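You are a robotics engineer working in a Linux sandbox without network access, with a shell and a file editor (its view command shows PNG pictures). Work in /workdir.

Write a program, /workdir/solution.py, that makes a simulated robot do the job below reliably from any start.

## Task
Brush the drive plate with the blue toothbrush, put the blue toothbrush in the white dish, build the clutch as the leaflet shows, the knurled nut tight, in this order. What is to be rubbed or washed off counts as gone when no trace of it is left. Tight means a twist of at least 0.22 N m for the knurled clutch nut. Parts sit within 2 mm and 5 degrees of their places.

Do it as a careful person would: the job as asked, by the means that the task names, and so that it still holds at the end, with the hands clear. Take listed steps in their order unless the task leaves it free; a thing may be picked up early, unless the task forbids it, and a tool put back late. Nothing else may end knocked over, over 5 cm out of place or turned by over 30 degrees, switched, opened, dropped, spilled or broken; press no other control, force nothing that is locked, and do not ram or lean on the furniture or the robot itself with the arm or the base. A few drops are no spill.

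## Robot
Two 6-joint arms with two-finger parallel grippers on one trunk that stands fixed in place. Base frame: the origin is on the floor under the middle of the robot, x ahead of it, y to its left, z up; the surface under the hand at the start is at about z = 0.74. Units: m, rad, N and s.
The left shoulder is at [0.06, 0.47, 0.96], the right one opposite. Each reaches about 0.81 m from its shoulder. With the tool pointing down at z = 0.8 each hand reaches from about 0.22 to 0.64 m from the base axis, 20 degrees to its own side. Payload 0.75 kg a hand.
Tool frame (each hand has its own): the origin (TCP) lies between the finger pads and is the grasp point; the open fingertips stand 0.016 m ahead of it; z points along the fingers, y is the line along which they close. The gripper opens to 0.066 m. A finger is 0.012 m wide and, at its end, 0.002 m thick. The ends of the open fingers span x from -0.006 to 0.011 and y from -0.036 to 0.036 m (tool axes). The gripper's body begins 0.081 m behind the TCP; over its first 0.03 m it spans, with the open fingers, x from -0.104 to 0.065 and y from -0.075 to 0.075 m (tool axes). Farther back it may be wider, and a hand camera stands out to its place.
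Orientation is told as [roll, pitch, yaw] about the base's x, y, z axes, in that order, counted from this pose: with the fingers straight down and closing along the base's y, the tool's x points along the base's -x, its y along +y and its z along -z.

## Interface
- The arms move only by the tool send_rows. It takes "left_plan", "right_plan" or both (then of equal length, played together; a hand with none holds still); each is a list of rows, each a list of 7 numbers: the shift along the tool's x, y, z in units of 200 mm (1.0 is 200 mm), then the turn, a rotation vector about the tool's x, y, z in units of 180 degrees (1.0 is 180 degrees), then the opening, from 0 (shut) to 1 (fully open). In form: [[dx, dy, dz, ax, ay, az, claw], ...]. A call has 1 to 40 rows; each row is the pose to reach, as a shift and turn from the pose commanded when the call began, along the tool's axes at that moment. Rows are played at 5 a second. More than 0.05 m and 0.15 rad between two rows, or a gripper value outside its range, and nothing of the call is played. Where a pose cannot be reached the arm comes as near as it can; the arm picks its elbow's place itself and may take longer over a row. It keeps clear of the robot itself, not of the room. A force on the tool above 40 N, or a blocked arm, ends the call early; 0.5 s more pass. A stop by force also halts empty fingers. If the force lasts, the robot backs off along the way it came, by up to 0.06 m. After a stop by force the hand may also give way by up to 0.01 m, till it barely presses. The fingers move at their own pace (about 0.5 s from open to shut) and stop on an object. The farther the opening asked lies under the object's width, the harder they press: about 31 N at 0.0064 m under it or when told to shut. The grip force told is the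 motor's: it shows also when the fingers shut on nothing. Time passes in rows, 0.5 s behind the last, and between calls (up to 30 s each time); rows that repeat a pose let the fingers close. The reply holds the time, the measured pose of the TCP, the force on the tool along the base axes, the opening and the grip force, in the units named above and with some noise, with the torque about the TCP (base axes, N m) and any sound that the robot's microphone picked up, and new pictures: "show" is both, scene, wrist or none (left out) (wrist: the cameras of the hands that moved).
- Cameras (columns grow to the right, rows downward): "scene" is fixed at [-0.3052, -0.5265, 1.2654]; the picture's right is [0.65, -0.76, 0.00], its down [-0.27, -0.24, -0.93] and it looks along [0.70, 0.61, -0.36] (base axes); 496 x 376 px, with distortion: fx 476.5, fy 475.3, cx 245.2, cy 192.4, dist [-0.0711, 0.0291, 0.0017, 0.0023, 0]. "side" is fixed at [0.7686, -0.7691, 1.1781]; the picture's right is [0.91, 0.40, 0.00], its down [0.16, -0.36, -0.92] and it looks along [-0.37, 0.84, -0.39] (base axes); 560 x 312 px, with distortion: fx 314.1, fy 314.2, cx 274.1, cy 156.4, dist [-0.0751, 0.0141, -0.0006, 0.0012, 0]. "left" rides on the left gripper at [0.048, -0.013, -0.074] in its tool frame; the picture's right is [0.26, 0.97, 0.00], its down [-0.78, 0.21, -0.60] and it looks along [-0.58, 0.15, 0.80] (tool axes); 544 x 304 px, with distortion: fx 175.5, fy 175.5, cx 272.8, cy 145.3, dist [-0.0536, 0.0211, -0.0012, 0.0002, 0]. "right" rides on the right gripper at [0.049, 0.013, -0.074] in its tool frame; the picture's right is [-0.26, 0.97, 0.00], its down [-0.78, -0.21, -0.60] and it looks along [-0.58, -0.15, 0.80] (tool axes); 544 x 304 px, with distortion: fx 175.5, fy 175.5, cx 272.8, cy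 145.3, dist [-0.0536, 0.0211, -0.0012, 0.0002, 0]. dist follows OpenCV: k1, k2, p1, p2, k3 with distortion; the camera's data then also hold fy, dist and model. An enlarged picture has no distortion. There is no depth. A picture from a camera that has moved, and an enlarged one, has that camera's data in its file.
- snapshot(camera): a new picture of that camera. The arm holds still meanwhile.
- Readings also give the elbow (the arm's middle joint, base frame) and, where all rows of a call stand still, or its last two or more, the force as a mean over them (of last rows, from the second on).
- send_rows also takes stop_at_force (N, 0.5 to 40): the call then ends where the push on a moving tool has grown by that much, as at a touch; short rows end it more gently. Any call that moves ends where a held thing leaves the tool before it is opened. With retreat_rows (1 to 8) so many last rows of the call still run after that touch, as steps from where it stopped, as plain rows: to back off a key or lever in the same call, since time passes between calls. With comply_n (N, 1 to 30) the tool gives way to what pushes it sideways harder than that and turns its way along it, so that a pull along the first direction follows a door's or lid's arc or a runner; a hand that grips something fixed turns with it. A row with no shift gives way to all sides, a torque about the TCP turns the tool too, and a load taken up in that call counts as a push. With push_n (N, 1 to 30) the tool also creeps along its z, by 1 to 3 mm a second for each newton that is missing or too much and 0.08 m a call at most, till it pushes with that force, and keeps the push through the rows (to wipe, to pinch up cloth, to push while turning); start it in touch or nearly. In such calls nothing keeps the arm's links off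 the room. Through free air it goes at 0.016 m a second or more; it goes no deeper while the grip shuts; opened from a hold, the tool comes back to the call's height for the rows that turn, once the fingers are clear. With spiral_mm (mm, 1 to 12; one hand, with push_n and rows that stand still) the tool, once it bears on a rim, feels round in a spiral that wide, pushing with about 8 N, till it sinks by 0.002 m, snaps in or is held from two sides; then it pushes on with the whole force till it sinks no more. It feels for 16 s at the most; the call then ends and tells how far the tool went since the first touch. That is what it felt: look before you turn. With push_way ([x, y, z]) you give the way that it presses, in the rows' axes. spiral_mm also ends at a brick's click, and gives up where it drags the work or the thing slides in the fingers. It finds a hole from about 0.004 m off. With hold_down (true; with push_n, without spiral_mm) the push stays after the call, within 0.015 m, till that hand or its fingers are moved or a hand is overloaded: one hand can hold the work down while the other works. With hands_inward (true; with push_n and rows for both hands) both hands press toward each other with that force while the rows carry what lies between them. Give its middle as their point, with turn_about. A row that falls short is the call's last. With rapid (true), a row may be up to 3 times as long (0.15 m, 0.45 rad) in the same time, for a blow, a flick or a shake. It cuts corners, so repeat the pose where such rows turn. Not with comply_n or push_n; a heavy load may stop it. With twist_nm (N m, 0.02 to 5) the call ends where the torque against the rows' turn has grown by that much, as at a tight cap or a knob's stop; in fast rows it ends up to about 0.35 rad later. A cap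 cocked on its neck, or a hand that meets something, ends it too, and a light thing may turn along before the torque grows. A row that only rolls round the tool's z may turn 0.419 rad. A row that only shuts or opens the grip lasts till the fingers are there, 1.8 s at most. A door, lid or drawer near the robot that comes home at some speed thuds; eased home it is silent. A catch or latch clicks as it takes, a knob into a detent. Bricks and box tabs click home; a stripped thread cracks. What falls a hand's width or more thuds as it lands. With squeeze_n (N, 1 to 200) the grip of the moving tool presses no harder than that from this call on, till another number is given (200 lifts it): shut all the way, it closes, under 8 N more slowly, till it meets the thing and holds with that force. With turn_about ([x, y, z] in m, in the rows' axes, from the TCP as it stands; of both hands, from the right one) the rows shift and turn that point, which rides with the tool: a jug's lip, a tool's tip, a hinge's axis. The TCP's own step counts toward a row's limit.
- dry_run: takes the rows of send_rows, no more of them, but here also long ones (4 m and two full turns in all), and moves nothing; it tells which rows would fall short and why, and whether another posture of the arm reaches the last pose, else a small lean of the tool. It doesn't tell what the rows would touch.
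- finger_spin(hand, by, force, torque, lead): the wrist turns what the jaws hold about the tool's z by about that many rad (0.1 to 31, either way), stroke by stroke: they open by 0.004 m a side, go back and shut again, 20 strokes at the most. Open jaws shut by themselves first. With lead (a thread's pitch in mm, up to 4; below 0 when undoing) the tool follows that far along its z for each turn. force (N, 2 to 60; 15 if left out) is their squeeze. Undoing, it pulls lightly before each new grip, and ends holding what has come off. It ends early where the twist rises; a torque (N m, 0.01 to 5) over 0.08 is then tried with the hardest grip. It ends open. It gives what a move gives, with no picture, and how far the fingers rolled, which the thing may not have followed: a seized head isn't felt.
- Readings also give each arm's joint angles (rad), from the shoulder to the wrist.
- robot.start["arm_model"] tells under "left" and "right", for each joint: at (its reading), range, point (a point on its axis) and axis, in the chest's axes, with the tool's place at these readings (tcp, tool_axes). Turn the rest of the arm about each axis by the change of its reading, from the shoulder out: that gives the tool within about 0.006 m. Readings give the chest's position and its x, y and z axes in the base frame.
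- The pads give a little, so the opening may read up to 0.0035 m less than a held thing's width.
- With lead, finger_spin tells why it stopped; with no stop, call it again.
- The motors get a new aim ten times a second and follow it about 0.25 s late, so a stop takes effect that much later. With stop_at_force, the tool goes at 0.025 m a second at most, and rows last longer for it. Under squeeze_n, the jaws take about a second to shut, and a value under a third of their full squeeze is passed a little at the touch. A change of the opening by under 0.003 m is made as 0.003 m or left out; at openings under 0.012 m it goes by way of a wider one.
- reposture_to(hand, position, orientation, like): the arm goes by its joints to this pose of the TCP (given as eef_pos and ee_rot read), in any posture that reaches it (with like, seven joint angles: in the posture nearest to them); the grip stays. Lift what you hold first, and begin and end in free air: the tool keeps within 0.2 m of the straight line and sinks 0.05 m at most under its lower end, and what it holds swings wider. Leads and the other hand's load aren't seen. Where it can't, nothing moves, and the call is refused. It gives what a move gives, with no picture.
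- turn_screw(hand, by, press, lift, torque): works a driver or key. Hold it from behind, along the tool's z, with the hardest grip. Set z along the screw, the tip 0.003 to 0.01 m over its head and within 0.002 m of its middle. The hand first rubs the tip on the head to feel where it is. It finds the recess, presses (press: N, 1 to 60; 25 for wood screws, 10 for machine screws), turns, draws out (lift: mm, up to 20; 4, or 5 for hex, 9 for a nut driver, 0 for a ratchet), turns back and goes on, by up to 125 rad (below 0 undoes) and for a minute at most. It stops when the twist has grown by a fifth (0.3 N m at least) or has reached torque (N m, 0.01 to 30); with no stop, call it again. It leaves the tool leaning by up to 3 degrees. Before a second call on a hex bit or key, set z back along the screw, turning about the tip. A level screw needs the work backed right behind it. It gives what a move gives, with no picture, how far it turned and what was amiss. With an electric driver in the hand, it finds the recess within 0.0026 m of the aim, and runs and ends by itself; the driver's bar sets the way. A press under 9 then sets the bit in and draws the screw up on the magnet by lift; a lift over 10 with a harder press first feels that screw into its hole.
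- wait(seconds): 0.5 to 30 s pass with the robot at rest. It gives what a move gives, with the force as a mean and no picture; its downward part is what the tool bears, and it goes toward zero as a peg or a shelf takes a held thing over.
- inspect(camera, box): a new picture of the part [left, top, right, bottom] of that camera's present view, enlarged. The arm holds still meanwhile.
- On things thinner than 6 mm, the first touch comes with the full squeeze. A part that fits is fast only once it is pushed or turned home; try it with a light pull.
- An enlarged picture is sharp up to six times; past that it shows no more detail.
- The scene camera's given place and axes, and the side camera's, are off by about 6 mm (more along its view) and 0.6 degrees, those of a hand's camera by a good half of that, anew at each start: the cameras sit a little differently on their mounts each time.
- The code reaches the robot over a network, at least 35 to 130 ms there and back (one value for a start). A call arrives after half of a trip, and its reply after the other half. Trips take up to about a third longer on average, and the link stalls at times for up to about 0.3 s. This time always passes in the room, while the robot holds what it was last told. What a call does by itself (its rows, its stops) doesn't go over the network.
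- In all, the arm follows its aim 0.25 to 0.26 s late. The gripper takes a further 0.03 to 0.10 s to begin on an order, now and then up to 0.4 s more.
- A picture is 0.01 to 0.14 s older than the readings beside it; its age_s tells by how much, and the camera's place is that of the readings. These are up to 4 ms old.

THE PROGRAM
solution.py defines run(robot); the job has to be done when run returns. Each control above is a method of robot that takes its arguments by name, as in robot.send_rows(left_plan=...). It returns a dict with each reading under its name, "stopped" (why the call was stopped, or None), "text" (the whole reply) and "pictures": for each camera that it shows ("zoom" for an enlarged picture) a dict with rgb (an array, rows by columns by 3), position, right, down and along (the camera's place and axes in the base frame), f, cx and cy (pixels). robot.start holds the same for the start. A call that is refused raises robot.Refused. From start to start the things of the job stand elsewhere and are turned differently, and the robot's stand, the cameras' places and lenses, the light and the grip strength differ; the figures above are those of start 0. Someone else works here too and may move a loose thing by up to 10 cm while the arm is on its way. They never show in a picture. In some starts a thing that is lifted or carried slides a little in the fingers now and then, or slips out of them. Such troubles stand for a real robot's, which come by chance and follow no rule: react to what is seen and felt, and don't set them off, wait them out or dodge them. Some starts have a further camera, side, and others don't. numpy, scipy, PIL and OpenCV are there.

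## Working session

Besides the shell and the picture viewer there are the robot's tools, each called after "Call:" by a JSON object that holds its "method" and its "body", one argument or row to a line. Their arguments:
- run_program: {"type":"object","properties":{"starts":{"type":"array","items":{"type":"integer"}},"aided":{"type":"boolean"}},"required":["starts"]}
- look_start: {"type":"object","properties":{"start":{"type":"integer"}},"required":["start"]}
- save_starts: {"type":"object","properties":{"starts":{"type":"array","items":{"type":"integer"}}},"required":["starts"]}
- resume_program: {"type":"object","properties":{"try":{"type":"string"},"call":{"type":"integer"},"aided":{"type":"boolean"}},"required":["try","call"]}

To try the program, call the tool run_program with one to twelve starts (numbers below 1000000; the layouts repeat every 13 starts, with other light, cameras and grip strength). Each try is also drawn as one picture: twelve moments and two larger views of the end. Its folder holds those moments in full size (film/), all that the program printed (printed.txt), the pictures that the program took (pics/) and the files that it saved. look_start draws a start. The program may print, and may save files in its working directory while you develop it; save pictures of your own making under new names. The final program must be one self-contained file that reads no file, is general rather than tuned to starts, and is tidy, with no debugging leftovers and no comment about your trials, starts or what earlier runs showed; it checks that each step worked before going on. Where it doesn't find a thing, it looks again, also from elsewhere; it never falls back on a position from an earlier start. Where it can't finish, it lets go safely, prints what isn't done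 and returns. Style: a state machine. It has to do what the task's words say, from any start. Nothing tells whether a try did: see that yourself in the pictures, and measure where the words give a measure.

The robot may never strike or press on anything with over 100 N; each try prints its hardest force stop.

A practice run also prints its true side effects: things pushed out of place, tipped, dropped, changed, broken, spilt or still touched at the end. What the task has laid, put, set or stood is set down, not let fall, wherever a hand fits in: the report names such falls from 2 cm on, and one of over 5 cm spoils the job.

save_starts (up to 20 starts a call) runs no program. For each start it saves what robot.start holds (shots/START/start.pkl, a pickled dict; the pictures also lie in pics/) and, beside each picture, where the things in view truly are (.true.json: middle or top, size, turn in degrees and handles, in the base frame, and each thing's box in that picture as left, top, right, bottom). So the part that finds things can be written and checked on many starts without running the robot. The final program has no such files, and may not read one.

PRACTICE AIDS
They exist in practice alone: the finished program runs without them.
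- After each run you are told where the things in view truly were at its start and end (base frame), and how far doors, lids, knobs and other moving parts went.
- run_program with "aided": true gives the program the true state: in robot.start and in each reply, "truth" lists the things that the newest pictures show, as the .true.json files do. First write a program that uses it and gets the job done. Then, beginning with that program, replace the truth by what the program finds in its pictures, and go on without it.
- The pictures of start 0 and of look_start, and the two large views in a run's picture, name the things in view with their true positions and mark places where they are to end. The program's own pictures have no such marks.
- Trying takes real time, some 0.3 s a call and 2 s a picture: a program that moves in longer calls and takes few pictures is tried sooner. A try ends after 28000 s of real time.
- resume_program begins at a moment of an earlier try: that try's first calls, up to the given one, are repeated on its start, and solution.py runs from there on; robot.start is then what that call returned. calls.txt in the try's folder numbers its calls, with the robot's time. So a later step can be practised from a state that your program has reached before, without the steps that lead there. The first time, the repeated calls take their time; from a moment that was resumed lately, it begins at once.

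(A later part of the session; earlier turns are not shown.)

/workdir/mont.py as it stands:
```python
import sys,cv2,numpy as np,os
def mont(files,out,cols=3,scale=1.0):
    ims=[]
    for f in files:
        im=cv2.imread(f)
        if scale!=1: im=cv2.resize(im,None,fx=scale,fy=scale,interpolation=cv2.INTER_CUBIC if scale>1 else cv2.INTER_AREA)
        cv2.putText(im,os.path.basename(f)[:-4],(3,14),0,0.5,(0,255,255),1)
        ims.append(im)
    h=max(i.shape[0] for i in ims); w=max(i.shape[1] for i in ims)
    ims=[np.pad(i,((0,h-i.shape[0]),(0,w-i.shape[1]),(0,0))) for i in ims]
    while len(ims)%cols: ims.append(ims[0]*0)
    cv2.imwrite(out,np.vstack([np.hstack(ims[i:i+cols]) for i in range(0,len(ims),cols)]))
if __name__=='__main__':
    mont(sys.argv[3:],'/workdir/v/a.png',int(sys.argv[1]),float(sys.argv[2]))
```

```bash
cd /workdir && cat src/c_shape.py; sed -n 1,58p src/e_view.py; python3 mont.py 2 1 runs/038_start89/d040_*.jpg runs/038_start89/d046_*.jpg runs/038_start70/d057_*.jpg runs/038_start70/d058_*.jpg runs/038_start70/d060_*.jpg runs/038_start70/d061_*.jpg
```

```text
# ----------------------------------------------------------------------------- shapes

class Shape:
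    """The edges and the solid bulk of a part. It is built in mm and used in m."""

    def __init__(self, period=0.0):
        self.period = period            # turn after which it looks the same; 0 if round
        self.twins = []                 # turns after which it looks nearly the same
        self.rows = np.zeros((0, 11))   # point, tangent, side it is seen from, weight, plain side
        self.walls = []                 # radius, bottom, top: outlines that follow the eye
        self.solids = []                # bore, radius, bottom, top
        self.blocks = []                # lowest and highest corner

    def add(self, points, tangents, side=(0, 0, 0), weight=1.0, plain=0):
        points = np.asarray(points, float) * MM
        columns = [np.broadcast_to(c, points.shape) for c in (points, tangents, side)]
        columns.append(np.tile([weight, plain], (len(points), 1)))
        self.rows = np.r_[self.rows, np.hstack(columns)]

    def ring(self, radius, z, count, side=0, centre=(0, 0, 0), gaps=None, weight=1.0, plain=0):
        """A circle. side: +1 if seen only from outside, -1 if only from across its middle.
        gaps: (number, first angle, width) of the stretches left out.
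        plain: +1 if the picture is plain just outside of it, -1 if just inside."""
        angle = (np.arange(count) + 0.5) * 2 * np.pi / count
        if gaps:
            angle = angle[np.abs(wrap(angle - gaps[1], 2 * np.pi / gaps[0])) * radius > gaps[2] / 2]
        self.add(polar(radius, angle, z) + centre, polar(1, angle + np.pi / 2),
                 side * polar(1, angle), weight, plain)

    def line(self, start, end, count, side=(0, 0, 0), turns=(0.0,), weight=1.0, plain=0):
        start, end = np.array(start, float), np.array(end, float)
        points = start + np.outer((np.arange(count) + 0.5) / count, end - start)
        for turn in turns:
            R = rot(UP * turn)
            self.add(points @ R.T, R @ unit(end - start), R @ np.array(side, float), weight, plain)

    def body(self, bore, radius, bottom, top, wall=0):
        self.solids.append(np.array([bore, radius, bottom, top]) * MM)
        if wall:
            self.walls.append((radius * MM, bottom * MM, top * MM, wall))

    def block(self, low, high):
        self.blocks.append(np.array([low, high]) * MM)

    def distance(self, points):
        """How far each point is from the bulk; below 0 inside."""
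        radius, z = np.hypot(points[:, 0], points[:, 1]), points[:, 2]
        beyond = [np.c_[radius - outer, bore - radius if bore else -z, np.maximum(z - top, bottom - z)]
                  for bore, outer, bottom, top in self.solids]
        beyond = np.array(beyond + [np.maximum(low - points, points - high) for low, high in self.blocks])
        return np.min(np.linalg.norm(beyond.clip(0), axis=2) + beyond.max(2).clip(None, 0), 0)

    def hull(self):
        """Points on the rims and edges of the bulk, and on its axis."""
        rims = [np.vstack([polar(radius, spokes(16), z), UP * z])
                for _, radius, *levels in self.solids for z in levels]
        for low, high in self.blocks:
            ticks = [np.linspace(a, b, 2 + int((b - a) / 0.015)) for a, b in zip(low, high)]
            rims.append(np.stack(np.meshgrid(*ticks), -1).reshape(-1, 3))
        return np.vstack(rims)

    def edges(self, eye):
        """The edges' points, tangents, weights (0 where hidden from the eye) and plain sides."""
        rows = [self.rows]
        for radius, bottom, top, count in self.walls:
            across = np.arccos(min(1.0, radius / max(length(eye[:2]), 1e-6)))
            steep = across < 0.3
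            for sign in (-1, 1):
                z = bottom + (top - bottom) * (np.arange(count) + 0.5) / count
                wall = np.zeros((count, 11))
                wall[:, :3] = polar(radius, np.arctan2(eye[1], eye[0]) + sign * across, z)
                wall[:, 5], wall[:, 9] = 1.0, 0.0 if steep else 1.0
                rows.append(wall)
        rows = np.vstack(rows)
        points = rows[:, :3]
        shown = (np.sum((eye - points) * rows[:, 6:9], 1) >= 0) & ~self.hides(points, eye)
        return points, rows[:, 3:6], rows[:, 9] * shown, rows[:, 10]

    def hides(self, points, eye, grown=-0.25 * MM):
        """Whether the bulk stands between each point and the eye."""
        ray = eye - points
        ray[:, 2] = np.where(np.abs(ray[:, 2]) < 1e-9, 1e-9, ray[:, 2])
        nearest = -np.sum(points[:, :2] * ray[:, :2], 1) / (np.sum(ray[:, :2] ** 2, 1) + 1e-12)
        hidden = np.zeros(len(points), bool)

        def radius_at(t):
            return np.linalg.norm(points[:, :2] + t[:, None] * ray[:, :2], axis=1)

        for bore, radius, bottom, top in self.solids:
            a = (bottom - grown - points[:, 2]) / ray[:, 2]
            b = (top + grown - points[:, 2]) / ray[:, 2]
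            enter, leave = np.maximum(np.minimum(a, b), 0), np.minimum(np.maximum(a, b), 1)
            hidden |= ((enter < leave) & (radius_at(np.clip(nearest, enter, leave)) < radius + grown)
                       & (np.maximum(radius_at(enter), radius_at(leave)) > bore - grown))
        return hidden


def spokes(count, first=0.0):
    return first + np.arange(count) * 2 * np.pi / count


# ----------------------------------------------------------------------------- pictures

class View:
    """An enlarged (pinhole) picture. Poses of things are given in its camera's frame."""

    def __init__(self, picture):
        self.rgb = picture["rgb"]
        self.f, self.centre = picture["f"], np.array([picture["cx"], picture["cy"]])
        axes = np.column_stack([picture["right"], picture["down"], picture["along"]])
        self.told = pose(picture["position"], Rotation.from_matrix(axes).as_matrix())
        self.size = np.array(self.rgb.shape[1::-1])
        self.smooth = cv2.GaussianBlur(np.sqrt(self.rgb.astype(np.float32) + 4) * 8, (0, 0), 0.7)
        self.free = np.ones(self.rgb.shape[:2], np.uint8)
        self._slopes = {}

    def pixels(self, points):
        return self.centre + self.f * points[..., :2] / np.maximum(points[..., 2:], 1e-4)

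    def rays(self, pixels):
        pixels = np.asarray(pixels, float)
        return np.concatenate([(pixels - self.centre) / self.f, np.ones_like(pixels[..., :1])], -1)

    def open_at(self, pixels, border=3):
        inside = np.all((pixels > border) & (pixels < self.size - 1 - border), -1)
        index = np.clip(np.round(pixels), 0, self.size - 1).astype(int)
        return inside & (self.free[index[..., 1], index[..., 0]] > 0)

    def sample(self, pixels, image=None):
        pixels = pixels.astype(np.float32)
        return cv2.remap(self.smooth if image is None else image, pixels[..., 0], pixels[..., 1],
                         cv2.INTER_LINEAR, borderMode=cv2.BORDER_REPLICATE)

    def outline(self, shape, T, others=()):
        """The visible edge points of a shape: points, pixels, normals, weights, plain sides."""
        points, tangents, weight, plain = shape.edges(inv(T)[:3, 3])
        points, tangents = move(T, points), tangents @ T[:3, :3].T
        pixels = self.pixels(points)
        along = self.pixels(points + 1e-4 * tangents) - pixels
        seen = np.linalg.norm(along, axis=1) * points[:, 2] / (self.f * 1e-4)
        weight = weight * self.open_at(pixels) * np.minimum(1, 1.5 * seen) * (points[:, 2] > 0.02)
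        for other, place in others:
            back = inv(place)
            weight = weight * ~other.hides(move(back, points), back[:3, 3], 0.4 * MM)
        return points, pixels, unit(along)[:, ::-1] * [-1, 1], weight, plain

    def edges_across(self, pixels, normals, plain, reach):
        """Offsets along the normals at which the picture has an edge, and their strengths."""
        offsets = np.arange(-reach - 6.5, reach + 6.6, 0.5)
        tangents = normals[:, ::-1] * [1, -1]
        line = pixels[:, None] + offsets[:, None] * normals[:, None]
        profile = sum(self.sample(line + side * tangents[:, None]) for side in (-2, -1, 0, 1, 2)) / 5
        slope = np.linalg.norm(profile[:, 3:] - profile[:, :-3], axis=2) / 1.5
        before, here, after = slope[:, 10:-12], slope[:, 11:-11], slope[:, 12:-10]
        peak = (here > before) & (here >= after)
        fine = 0.25 * (before - after) / np.minimum(before - 2 * here + after, -1e-6)
        mean = cv2.blur(slope, (7, 1))
        beside = np.where(plain[:, None] > 0, mean[:, 19:-3], mean[:, 3:-19]) * np.abs(plain[:, None])
```

View /workdir/v/a.png

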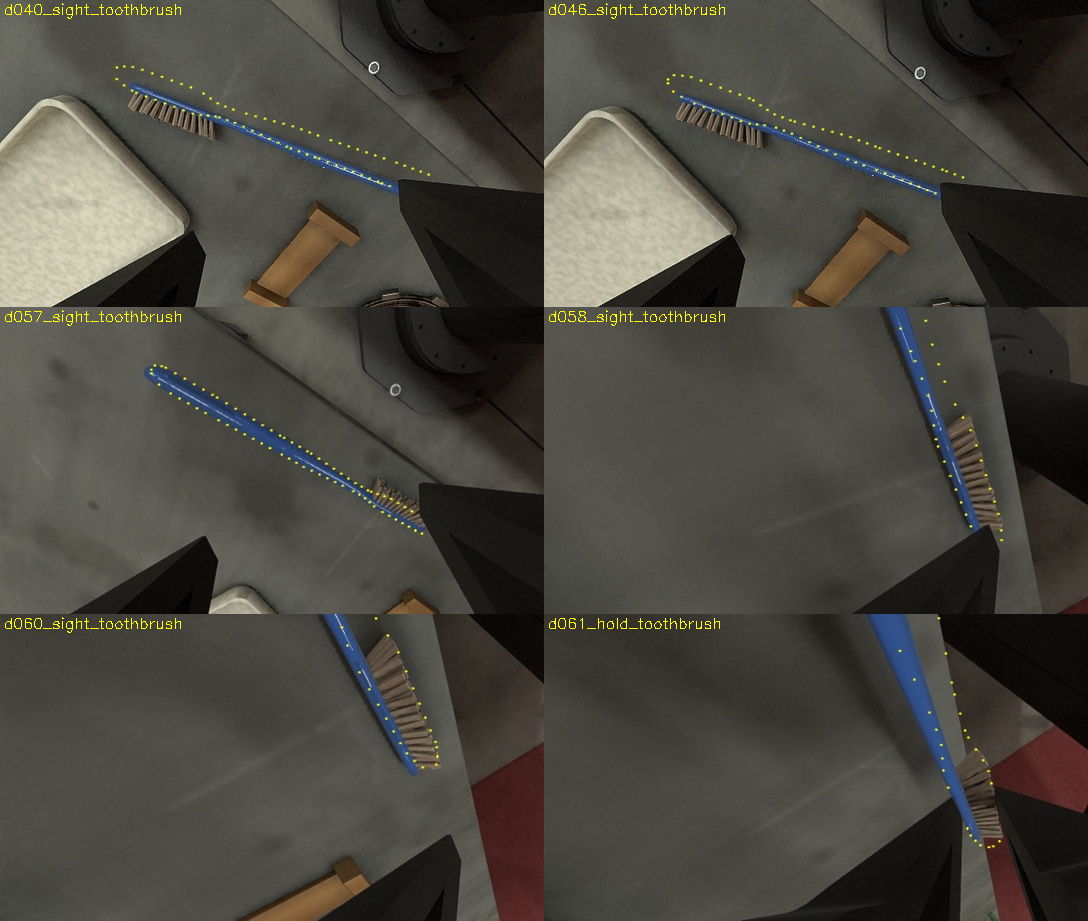

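```bash
cd /workdir && wc -l src/*
```

```text
    94 src/a_geom.py
    50 src/b_kin.py
   101 src/c_shape.py
   202 src/d_parts.py
   179 src/e_view.py
    72 src/f_hand.py
   217 src/g_arm.py
   111 src/h_map.py
   165 src/i_a_world.py
   171 src/i_b_chart.py
   264 src/j_plan.py
   344 src/k_hand.py
   121 src/l_team.py
   529 src/m_job.py
  2620 total
```

```bash
cd /workdir && cat src/m_job.py
```

```text
# ----------------------------------------------------------------------------- the job

RUBBING = 0.55              # the way that the bristles go on each eighth of the plate
UNDER_BRUSH = flat(-21 * MM, 0, 0)      # the place of the brush's rest
DISH_FLOOR = 4.5 * MM
NUT_ON, NUT_HOME, PITCH = 97.5 * MM, 90 * MM, 1.25 * MM
# The parts in the leaflet's order, with the heights of their undersides.
STEPS = ([(FRICTION, 45.8 * MM), (STEEL, 49.8 * MM), (FRICTION, 51.8 * MM), (PLATE, 52.4 * MM)]
         + [(SPRING, 55.4 * MM)] * 7 + [(COVER, 77.6 * MM), (NUT, NUT_ON)])
# The rims that a part has to pass on its way down, and the play that it has there.
GATES = {PLATE: [(STUD_TOP, 2 * MM), (SHAFT_TOP, 1.2 * MM)], COVER: [(PLATE_TOP, 1.2 * MM)],
         NUT: [(STUD_TOP, 1 * MM)]}


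class Job(Team):
    """The state machine. Each state is a method that returns the next one. After a mishap the
    job takes up again at its phase: the state that decides what the present task still needs."""

    PATIENCE = 60               # states that may pass without progress

    def __init__(self, robot):
        super().__init__(robot)
        self.phase, self.tries = self.calibrate_left, 0
        self.shots = []
        self.stained = list(spokes(8, FIRST_SECTOR + np.pi / 8))    # where the plate is still to be brushed
        self.rounds = 0
        self.cleared = False        # no part lies too close to the jig
        self.seating = None         # the part that was let go on the jig, and its place there
        self.misfits = 0            # times that the part in the hand was offered to its place
        self.coaxings = 0           # times that a hanging disc was drawn toward its seat
        self.turned = 0.0           # how far the nut has been turned
        self.undone = ["brush the drive plate", "put the toothbrush in the dish", "build the clutch",
                       "tighten the nut"]

    def run(self):
        state = self.phase
        while state:
            self.tries += 1
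            if self.tries > self.PATIENCE:
                state = self.begin(self.give_up) if self.phase not in (self.give_up, self.finish) else None
            try:
                state = state and state()
            except Exception as trouble:
                print(f"Trouble: {trouble}.")
                self.note(trouble)
                state = self.recover
        print("Not done: " + "; ".join(self.undone) + "." if self.undone else "The job is done.")

    def note(self, trouble):
        pass

    def begin(self, phase, done=None):
        """Go on to a phase, having made progress."""
        self.phase, self.tries = phase, 0
        if done:
            self.undone.remove(done)
        return phase

    def recover(self):
        """Draw the hand that was at work straight up and clear."""
        hand = self.out
        hand.ease()
        if not hand.held and hand.claw == 0:
            hand.grip(hand.width + 12 * MM)
        lift = max(20 * MM, self.world.lift(move(hand.tool, hand.bulk())))
        if hand.tool[2, 3] < TABLE + 0.16:
            hand.need(hand.slide(hand.raised(hand.tool, lift), 6 * MM))
        if hand.held:
            hand.check_hold(3)
        by_tail = hand.held and hand.held.kind is BRUSH and hand.hold.flush
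        return self.turn_brush if by_tail and self.phase != self.give_up else self.phase

    def give_up(self):
        """Put down what is still held."""
        for hand in self.hands:
            if hand.held and self.tries < 8:
                self.lay_brush() if hand.held.kind is BRUSH else self.put_down(hand)
            elif hand.held:
                self.use(hand).slide(shifted(hand.tool, UP * (TABLE - hand.tool[2, 3])), 4 * MM, stop_at_force=10)
                hand.release(hand.width + 10 * MM, 50 * MM)
        return self.begin(self.finish)

    def finish(self):
        self.out.park()

    # -- getting to know the arms and the table

    def first_scan(self, hand):
        for place, least in zip(SCANS[hand.name], (0.8, 0.75, 0.7, 0.6)):
            self.scan(hand, [place])
            if hand.learn_mount(least):
                break
        else:
            raise Mishap(f"the {hand.name} camera does not show the fingers")
        self.shots = [shot for shot in self.shots if shot[0] is not hand] + self.scan(hand)

    def calibrate_left(self):
        self.world.things.clear()
        self.first_scan(self.left)
        jigs = Chart(self.shots, STOCK[JIG][0]).things(JIG, self.world)
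        if not (jigs and self.left.calibrate(jigs[0], 0.23)):
            raise Mishap("the jig is not to be seen")
        self.world.add(jigs[0])
        self.take_stock(self.shots)
        return self.begin(self.calibrate_right)

    def calibrate_right(self):
        """The left hand sees the plate before and after the right one, in case it is moved meanwhile."""
        plate = self.find(self.left, self.loose(PLATE)[0])
        before = plate.T
        self.first_scan(self.right)
        calibrated = self.right.calibrate(plate, 0.17)
        by_right, plate.T = plate.T, before
        if not (calibrated and self.use(self.left).recognise(plate) and length(plate.T[:2, 3] - before[:2, 3]) < 4 * MM):
            raise Mishap("the drive plate is not where it was")
        self.align(plate.T[:3, 3], by_right[:3, 3])
        return self.begin(self.survey)

    def survey(self):
        """Enter all things anew, now that the pictures fit together, and look again for those missing."""
        self.world.things = self.world.all(JIG) + self.world.all(PLATE)
        if not self.take_stock(self.shots):
            self.take_stock([shot for hand in self.hands for shot in self.scan(hand, shift=(-0.06, 0.1))])
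        for brush in self.world.all(BRUSH):
            self.world.add(Thing(BRUSH_REST, brush.T @ UNDER_BRUSH))
        return self.begin(self.brush)

    # -- brushing

    def brush(self):
        hand = self.right
        if self.left.held:
            self.put_down(self.left)
        if hand.held and hand.held.kind is not BRUSH:
            self.put_down(hand)
        if not hand.held:
            return self.take_brush
        return self.rub if self.stained else self.inspect_plate

    def take_brush(self):
        """Take the toothbrush by its head, or by its tail if it lies on its back."""
        hand, plate = self.right, self.loose(PLATE)[0]
        brush = self.find(hand, self.loose(BRUSH)[0])
        if brush.level is not None and not brush.lying:
            self.world.one(BRUSH_REST).T = brush.T @ UNDER_BRUSH
        using = cache(lambda grip: (0.0 if brush.lying else self.planner.rubbing(hand, plate, grip.T).mean(), None))
        grip, _, _ = self.planner.best(hand, brush, using)
        if not grip:
            raise Mishap("the toothbrush is out of reach")
        self.take(hand, brush, grip)
        return self.turn_brush if grip.flush else self.phase

    def turn_brush(self):
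        """Turn the toothbrush end over end, onto its bristles."""
        hand, brush = self.right, self.right.held
        cost, path, place = self.planner.somersault(hand, brush, hand.grasp)
        if cost == np.inf:
            raise Mishap("there is no room to turn the toothbrush")
        hand.travel(shifted(path[0], UP * 25 * MM))
        hand.need(hand.poise(shifted(path[0], UP * 12 * MM), within=2 * MM))
        hand.need(hand.send([hand.joints_for(T) for T in (*path, path[-1])]))
        hand.note("flip", hand.miss(path[-1]))
        hand.release(hand.width + 10 * MM, 40 * MM)
        brush.T = flat(*place[:2, 3], TABLE, yaw_of(place)) @ ON_BRISTLES
        return self.take_brush

    def turn_plate(self):
        """Move and turn the plate so that the brush reaches what is left to do."""
        hand, grasp = self.right, self.right.grasp
        costs_at = cache(lambda x, y: self.planner.rubbing(hand, Thing(PLATE, flat(x, y, TABLE)), grasp))

        def brushing(plate, _):
            angles = np.array(self.stained) + yaw_of(plate.T) - hand.bearing(plate.middle)
            return 2 * costs_at(*plate.T[:2, 3])[np.floor(angles / (np.pi / 4)).astype(int) % 8].mean()

        if self.tries > 10:
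            self.lay_brush()
        self.shift(self.loose(PLATE)[0], hand, brushing)
        return self.brush

    def rub(self):
        """Rub one part of the plate, as low as makes the bristles drag. The plate creeps under
        them, so it is looked at anew each time."""
        hand = self.right
        plate = self.find(hand, self.loose(PLATE)[0])
        self.use(hand).check_hold(2)
        slid = step_of(inv(hand.hold.T) @ hand.grasp)
        if length(slid[:3]) > 10 * MM or length(slid[3:]) > 18 * DEG:
            self.lay_brush()
            return self.brush
        for angle in self.stained:
            T, half, cost = self.planner.stroke(hand, plate, angle, hand.grasp)
            if cost < AWKWARD:
                break
        else:
            return self.turn_plate
        bristles = move(inv(hand.grasp), BRISTLES)
        reach = length((move(T, bristles) - hand.chain.shoulder)[:2])
        hand.travel(shifted(T, UP * 17 * MM))
        hand.need(hand.poise(shifted(T, UP * 7.5 * MM), bristles, 2.5 * MM))
        plate.known, height, lag, rubbed = False, 7.5 * MM, 0.0, 0.0
        while rubbed < RUBBING:
            bears = lag > 3.5 * MM
            if not bears:
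                height -= 0.7 * MM + 0.6 * max(0.0, hand.miss(T, bristles)[2] - 1 * MM)
            elif lag > 10 * MM:
                height += 0.7 * MM
            if abs(height) > 12 * MM:
                raise Mishap("the bristles do not run on the drive plate")
            middle, swing = hand.joints_for(shifted(T, UP * height)), half + np.clip(lag, 0, 6 * MM)
            hand.goal = np.r_[hand.goal[0], middle[1:]]
            sides = (0, -1, -1, 0, 1, 1) * (3 if bears else 1)
            hand.need(hand.send([middle + np.eye(6)[0] * side * swing / reach for side in sides]))
            lag = (hand.goal[0] - hand.q[0]) * reach
            rubbed += 12 * max(swing - lag, 4 * MM) * (bears and lag > 3 * MM)
            hand.note("rub", height, lag, hand.miss(T, bristles)[2])
        hand.need(hand.slide(hand.raised(hand.tool, 40 * MM), 8 * MM))
        self.stained.remove(angle)
        return self.begin(self.brush)

    def inspect_plate(self):
        """Look at the plate from several sides for brown that is left."""
        hand = self.right
        plate, tints = self.find(hand, self.loose(PLATE)[0]), []
        for aside, lean in ((0, 0.6), (-0.9, 0.4), (0.9, 0.3), (0, 0)):
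            if self.use(hand).view(plate.middle, 0.19, aside, lean):
                view = hand.picture(plate.points, 25 * MM)
                if hand.sight(plate, 3 * MM, 3 * DEG, view):
                    tints.append(browning(view, inv(hand.camera(view)) @ plate.T))
                    hand.note("tint", tints[-1] / 10)
            if len(tints) > 1 and np.isfinite(tints).any(0).all():
                break
        if not tints:
            raise Mishap("the drive plate is not to be seen")
        brown = np.any(np.nan_to_num(tints) > CLEAN, 0).reshape(8, 2).any(1)
        self.rounds += 1
        if brown.any() and self.rounds < 4:
            self.stained = list(spokes(8, FIRST_SECTOR + np.pi / 8)[brown])
            return self.begin(self.brush)
        return self.begin(self.stow, None if brown.any() else "brush the drive plate")

    def lay_brush(self):
        """Lay the toothbrush in the dish, on its bristles."""
        hand = self.right
        dish = self.find(hand, self.loose(DISH)[0])
        lying = pose((BRISTLES[0], 0, DISH_FLOOR)) @ SCRUBBING
        places = [flat(*dish.T[:2, 3], TABLE, yaw_of(dish.T) + turn + askew * DEG) @ lying
                  for turn in (0, np.pi) for askew in (0, -8, 8)]
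        place = self.planner.place_for(self.use(hand), places, 25 * MM)
        if place is None:
            raise Mishap("the dish is out of reach")
        hand.set_down(place)

    def stow(self):
        """Put the toothbrush in the dish, and see that it lies there."""
        if self.right.held:
            self.lay_brush()
        brush, dish = self.find(self.right, self.loose(BRUSH)[0]), self.find(self.right, self.loose(DISH)[0])
        if np.all(np.abs(move(inv(dish.T), brush.points)[:, :2]) < np.array([118, 48]) * MM):
            return self.begin(self.build, "put the toothbrush in the dish")
        return self.take_brush

    # -- building

    @property
    def step(self):
        return STEPS[sum(thing.fitted for thing in self.world.things)]

    def seats(self):
        """The poses in which the next part may sit on the jig."""
        (kind, height), jig = self.step, self.world.one(JIG).T
        if kind is SPRING:
            standing = [spring.T[:3, 3] for spring in self.world.all(SPRING) if spring.fitted]
            return [flat(*hole[:2], jig[2, 3] + height, yaw) for hole in move(self.world.one(PLATE).T, HOLES)
                    for yaw in HEADINGS if all(length(hole - other) > 15 * MM for other in standing)]
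        yaws = spokes(round(2 * np.pi / kind.shape.period), KEY) if kind.shape.period else HEADINGS
        return [jig @ flat(0, 0, height, yaw) for yaw in yaws]

    def round_shaft(self, part):
        """Whether a disc hangs round the jig's shaft."""
        x, y, z = part.T[:3, 3] - self.world.one(JIG).T[:3, 3]
        return part.kind in DISCS and np.hypot(x, y) < 24 * MM and z < STUD_TOP

    def places(self, part):
        """The poses in which the part may be let go on the jig, and how high over them it is brought there."""
        places, height = self.seats(), self.step[1]
        if part.kind in DISCS:
            places, height = [shifted(seat, UP * (HUB_TOP + 2 * MM - height)) for seat in places], HUB_TOP + 2 * MM
        if self.round_shaft(part):
            return [place for place in places if abs(yaw_of(inv(place) @ part.T)) < 65 * DEG], 25 * MM
        return places, 20 * MM if part.kind is SPRING else STUD_TOP + 11 * MM - height

    def build(self):
        if self.right.held:
            self.put_down(self.right)
        if self.left.held:
            return self.fit_part
        return self.check_seat if self.seating else self.take_part if self.cleared else self.clear_jig

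    def clear_jig(self):
        """Move away the parts that the growing clutch would shut in."""
        hand, jig = self.left, self.world.one(JIG)
        for part in self.world.all(NUT) + self.world.all(COVER) + self.world.all(SPRING):
            if (self.tries < 12 and not part.moves and length(part.middle - jig.middle) < 0.17
                    and self.planner.taking_later(hand, part) > AWKWARD / 2):
                self.shift(part, hand, lambda part, _: self.planner.taking_later(hand, part))
                return self.build
        self.cleared = True
        return self.begin(self.build)

    def take_part(self):
        """Take the next part, the farthest first. What the left hand cannot use as it lies is moved first."""
        hand = self.left
        part = max(self.loose(self.step[0]),
                   key=lambda part: (part.level is None) + length(part.middle - hand.chain.shoulder))
        near = length((part.middle - hand.chain.shoulder)[:2]) < hand.REACH
        part = self.find(hand if near else self.right, part)
        seats = sorted(self.seats(), key=lambda seat: abs(yaw_of(inv(seat) @ part.T)))
        for seat in seats:
            if part.sits_in(seat):
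                self.seating = part, seat
                return self.check_seat
        placing = self.planner.placing(hand, part, *self.places(part))
        grip, _, cost = self.planner.best(hand, part, placing) if near else (None, None, np.inf)
        in_line = abs(yaw_of(inv(seats[0]) @ part.T)) < 4.5 * DEG
        if self.round_shaft(part) and (cost == np.inf or in_line and self.coaxings < 3):
            self.seating = part, seats[0]
            return self.coax_disc
        limit = cost - 3 * (1 + part.moves)
        if limit < 1 or not self.shift(part, hand, lambda part, limit: self.planner.best(hand, part, placing, limit)[2], limit):
            self.take(hand, part, grip)
        self.misfits = self.coaxings = 0
        return self.build

    def coax_disc(self):
        """Draw a disc that hangs on the hub's edge over it, so that it drops into its seat."""
        hand, grip = self.use(self.left), self.planner.coaxing(self.left, self.seating[0])
        self.coaxings += 1 if grip else 3
        if grip:
            hand.reach(self.world.one(JIG), grip, 22 * MM)
            hand.grip(grip.width, 5)
            hand.release(grip.width + 6 * MM, 57 * MM)
        return self.check_seat

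    def fit_part(self):
        hand, (kind, height), part = self.use(self.left), self.step, self.left.held
        part.T = hand.tool @ inv(hand.grasp)
        places, rise = self.places(part)
        place = self.planner.place_for(hand, places, rise)
        self.misfits += 1
        if place is None or self.misfits > 3:
            self.put_down(hand)
            part.known = False
            return self.build
        if not self.round_shaft(part):
            hand.travel(shifted(place, UP * rise) @ hand.grasp)
            hand.check_hold(2)
        fit = self.fit_disc if kind in DISCS else self.fit_spring if kind is SPRING else self.fit_on_shaft
        self.seating = part, fit(place, height)
        hand.release(hand.width + (5 if kind in DISCS else 9) * MM, 57 * MM if kind in DISCS else 38 * MM)
        return self.check_seat

    def line_up(self, base, place, rim):
        """Hold the part just over the rim that it has to pass, and see both from there.
        `place` gives the part's pose at a height, from the pose of its base."""
        hand = self.left
        hand.need(hand.poise(place(rim + 4 * MM) @ hand.grasp, inv(hand.grasp)[:3, 3]))
        hand.check_hold(1)
        hand.sight(base, 0.7 * MM, 0.4 * DEG)
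        hand.need(hand.poise(place(rim + 4 * MM) @ hand.grasp, inv(hand.grasp)[:3, 3]))

    def fit_disc(self, place, height):
        """The inner finger stops on the hub, so the disc goes on with its far side low and drops the rest."""
        hand, jig = self.left, self.world.one(JIG)
        yaw = yaw_of(inv(jig.T) @ place)

        def dipped(lift):
            """The disc's pose, dipped as far as its seat allows, and the stud behind the inner finger.
            In the hand, a disc looks a little farther from the camera than it is."""
            tips, fingers = (move(hand.grasp, finger_points(hand.width + 2 * MM, back)) for back in (0, 60 * MM))
            near = unit(np.r_[tips.mean(0)[:2], 0])
            inner = (tips @ near).min()
            top = HUB_TOP + max(0.0, 0.6 * MM - tips[:, 2].min())
            for dip in np.linspace(np.clip((top - height - 0.8 * MM) / (inner + 50 * MM), 0, 5 * DEG), 0, 11):
                T = flat(0, 0, 0, yaw) @ pose(UP * (top - dip * inner), rot(np.cross(near, UP) * dip))
                if JIG.shape.distance(move(T, fingers) + UP * MM).min() > -0.8 * MM:
                    break
            ahead = unit((jig.middle - (hand.tool @ hand.mount)[:3, 3]) * [1, 1, 0])
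            return shifted(jig.T @ T, UP * lift + ahead * 0.35 * MM)

        hand.need(hand.slide(dipped(18 * MM) @ hand.grasp, 8 * MM))
        self.line_up(jig, dipped, 5 * MM)
        bias = np.zeros(3)
        for leeway in np.linspace(0, 1, 8):
            hand.need(hand.stroke(shifted(dipped(-1 * MM), bias) @ hand.grasp, 10 * MM))
            miss = hand.held_miss(dipped(0))
            hand.note("disc", miss, yaw_of(inv(dipped(0)) @ hand.tool @ inv(hand.grasp)), dipped(0))
            if length(miss[:2]) < (0.5 + 0.6 * leeway) * MM and miss[2] < (0.8 + 2.4 * leeway) * MM:
                return jig.T @ flat(0, 0, height, yaw)
            bias[:2] = np.clip(bias - 0.4 * miss, -0.8 * MM, 0.8 * MM)[:2]
        raise Mishap(f"the {hand.held.kind.name} does not go onto the hub")

    def fit_spring(self, place, height):
        hand, plate = self.left, self.world.one(PLATE)
        hole = (inv(plate.T) @ place)[:3, 3] * [1, 1, 0]

        def at(z):
            return flat(*move(plate.T, hole + UP * z), yaw_of(place))

        self.line_up(plate, at, FACE)
        if not hand.enter(at(FACE), 1.9 * MM, 0.9 * MM):
            raise Mishap("the spring does not go into its hole")
        hand.settle(at(2 * MM))
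        # The plate has play on its key. If it has come to stand askew, the spring draws it back.
        round_way = unit(np.cross(UP, plate.T[:3, :3] @ hole))
        askew = (wrap(yaw_of(inv(self.world.one(JIG).T) @ plate.T) - KEY) * length(hole)
                 + hand.held_miss(at(0)) @ round_way)
        if abs(askew) > 1.7 * MM:
            hand.need(hand.slide(shifted(hand.tool_at(hand.goal), -0.7 * askew * round_way), 1 * MM))
            hand.note("draw", askew, hand.held_miss(at(3 * MM)) @ round_way)
        return at(3 * MM)

    def fit_on_shaft(self, place, height):
        hand, jig, kind = self.left, self.world.one(JIG), self.left.held.kind
        yaw, top = yaw_of(inv(jig.T) @ place), GATES[kind][0][0]

        def at(z, twist=0):
            return jig.T @ flat(0, 0, z, yaw + twist * DEG)

        hand.need(hand.slide(at(top + 10 * MM) @ hand.grasp, 6 * MM))
        self.line_up(jig, at, top)
        if not all(hand.enter(at(rim), 2.8 * MM, play) for rim, play in GATES[kind]):
            raise Mishap(f"the {kind.name} does not go onto the shaft")
        for twist in (0, 2, 0, -2, 4, -4) if kind is PLATE else (0, 0):
            if hand.settle(at(height, twist)) < 2.5 * MM:
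                if twist:
                    hand.settle(at(height))
                return at(height)
        raise Mishap(f"the {kind.name} does not go home")

    def follow_plate(self):
        """See how the drive plate stands on its key now; the move by which it got there."""
        plate = self.world.one(PLATE)
        before = plate.T
        self.left.sight(plate, 0.7 * MM, 1.5 * DEG)
        for spring in self.world.all(SPRING):
            spring.T = plate.T @ inv(before) @ spring.T if spring.fitted else spring.T
        return plate.T @ inv(before)

    def sits(self, part, seat):
        """Whether a part is seen at its seat, from where the hand is or else from two more sides.
        If not, it is left at the pose in which it was seen last."""
        hand, seen = self.use(self.left), seat
        for side, doubt in ((None, 0.7 * MM), ((0, 0.1), 1 * MM), ((0.9, 0.4), 4 * MM)):
            part.T, part.level = seat, None
            if side and not hand.view(part.middle, 0.12 + 0.8 * part.kind.radius, *side):
                continue
            if part.kind is SPRING:
                part.T = seat = self.follow_plate() @ seat
            if hand.sight(part, doubt, 3 * DEG):
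                seen = part.T
                if part.sits_in(seat):
                    return True
        part.T = seen
        return False

    def check_seat(self):
        part, seat = self.seating
        sits, self.seating = self.sits(part, seat), None
        if not sits:
            raise Mishap(f"the {part.kind.name} does not sit in its place")
        part.T, part.level, part.fitted = flat(*part.T[:2, 3], seat[2, 3], yaw_of(part.T)), seat[2, 3], True
        if part.kind is NUT:
            return self.begin(self.tighten, "build the clutch")
        return self.begin(self.build)

    # -- tightening

    def tighten(self):
        """Turn the nut stroke by stroke, until it has twice in a row withstood the wrist."""
        hand, jig, nut = self.use(self.left), self.world.one(JIG), self.world.one(NUT)
        travel = 2 * np.pi * (NUT_ON - NUT_HOME) / PITCH

        def at(yaw, lift=0.0):
            height = max(NUT_HOME, NUT_ON - PITCH * (self.turned + first - yaw) / (2 * np.pi))
            return flat(*move(jig.T, UP * (height + lift)), yaw) @ grasp

        grasp, first, last = self.planner.turns(hand, nut)
        hand.claw = NUT_OPENING / OPENING
        hand.travel(at(first, 30 * MM))
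        hand.sight(jig, 0.7 * MM, 0.4 * DEG)
        hand.need(hand.poise(at(first, 6 * MM)))
        stops = 0
        while stops < 2:
            if length(hand.miss(at(first, 0.5 * MM))) > 1.5 * MM:
                hand.need(hand.poise(at(first, 0.5 * MM), within=1.2 * MM))
            hand.ease()
            hand.grip(0)
            if abs(hand.width - 2 * NUT.radius + 1.5 * MM) > 3.5 * MM:
                raise Mishap("the fingers missed the knurled nut")
            slow = stops > 0 or self.turned > travel + 1.5
            yaws = np.arange(first, max(last, first - 1) if slow else last, -0.03 if slow else -0.13)[1:]
            twist = 0.36 if slow and self.turned < travel + 4 else 0.26
            arrived = hand.send([hand.joints_for(at(yaw, -0.6 * MM)) for yaw in yaws], twist_nm=twist)
            hand.need(arrived or hand.says("the torque grew"))
            stroke = (first - yaw_of(hand.tool @ inv(grasp)) + 0.5) % (2 * np.pi) - 0.5
            hand.note("turn", stroke / DEG / 1e3, self.turned / DEG / 1e3, twist, hand.miss(at(first - stroke)), hand.torque)
            self.turned += max(0.0, stroke)
            stops = 0 if arrived or self.turned < travel - 2 else stops + 1
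            hand.grip(NUT_OPENING, 3)
            if stops < 2:
                back = np.linspace(first - stroke, first + 0.03, 2 + int(abs(stroke) / 0.35))[1:]
                lift = PITCH * (first - back) / (2 * np.pi) * (self.turned < travel)
                hand.need(hand.send([hand.joints_for(at(yaw, z + 0.5 * MM)) for yaw, z in zip(back, lift)]
                                    + [hand.joints_for(at(first, 0.5 * MM))] * 2, rapid=True))
            self.tries += 0.5
            if self.tries > self.PATIENCE:
                raise Mishap("the knurled nut does not come tight")
        hand.release(NUT_OPENING, 38 * MM)
        if not self.sits(nut, jig.T @ flat(0, 0, NUT_HOME)):
            self.turned = travel - 2 * np.pi * max(0.0, nut.T[2, 3] - jig.T[2, 3] - NUT_HOME) / PITCH
            raise Mishap("the knurled nut is not down on the cover")
        return self.begin(self.finish, "tighten the nut")


def run(robot):
    Job(robot).run()
```

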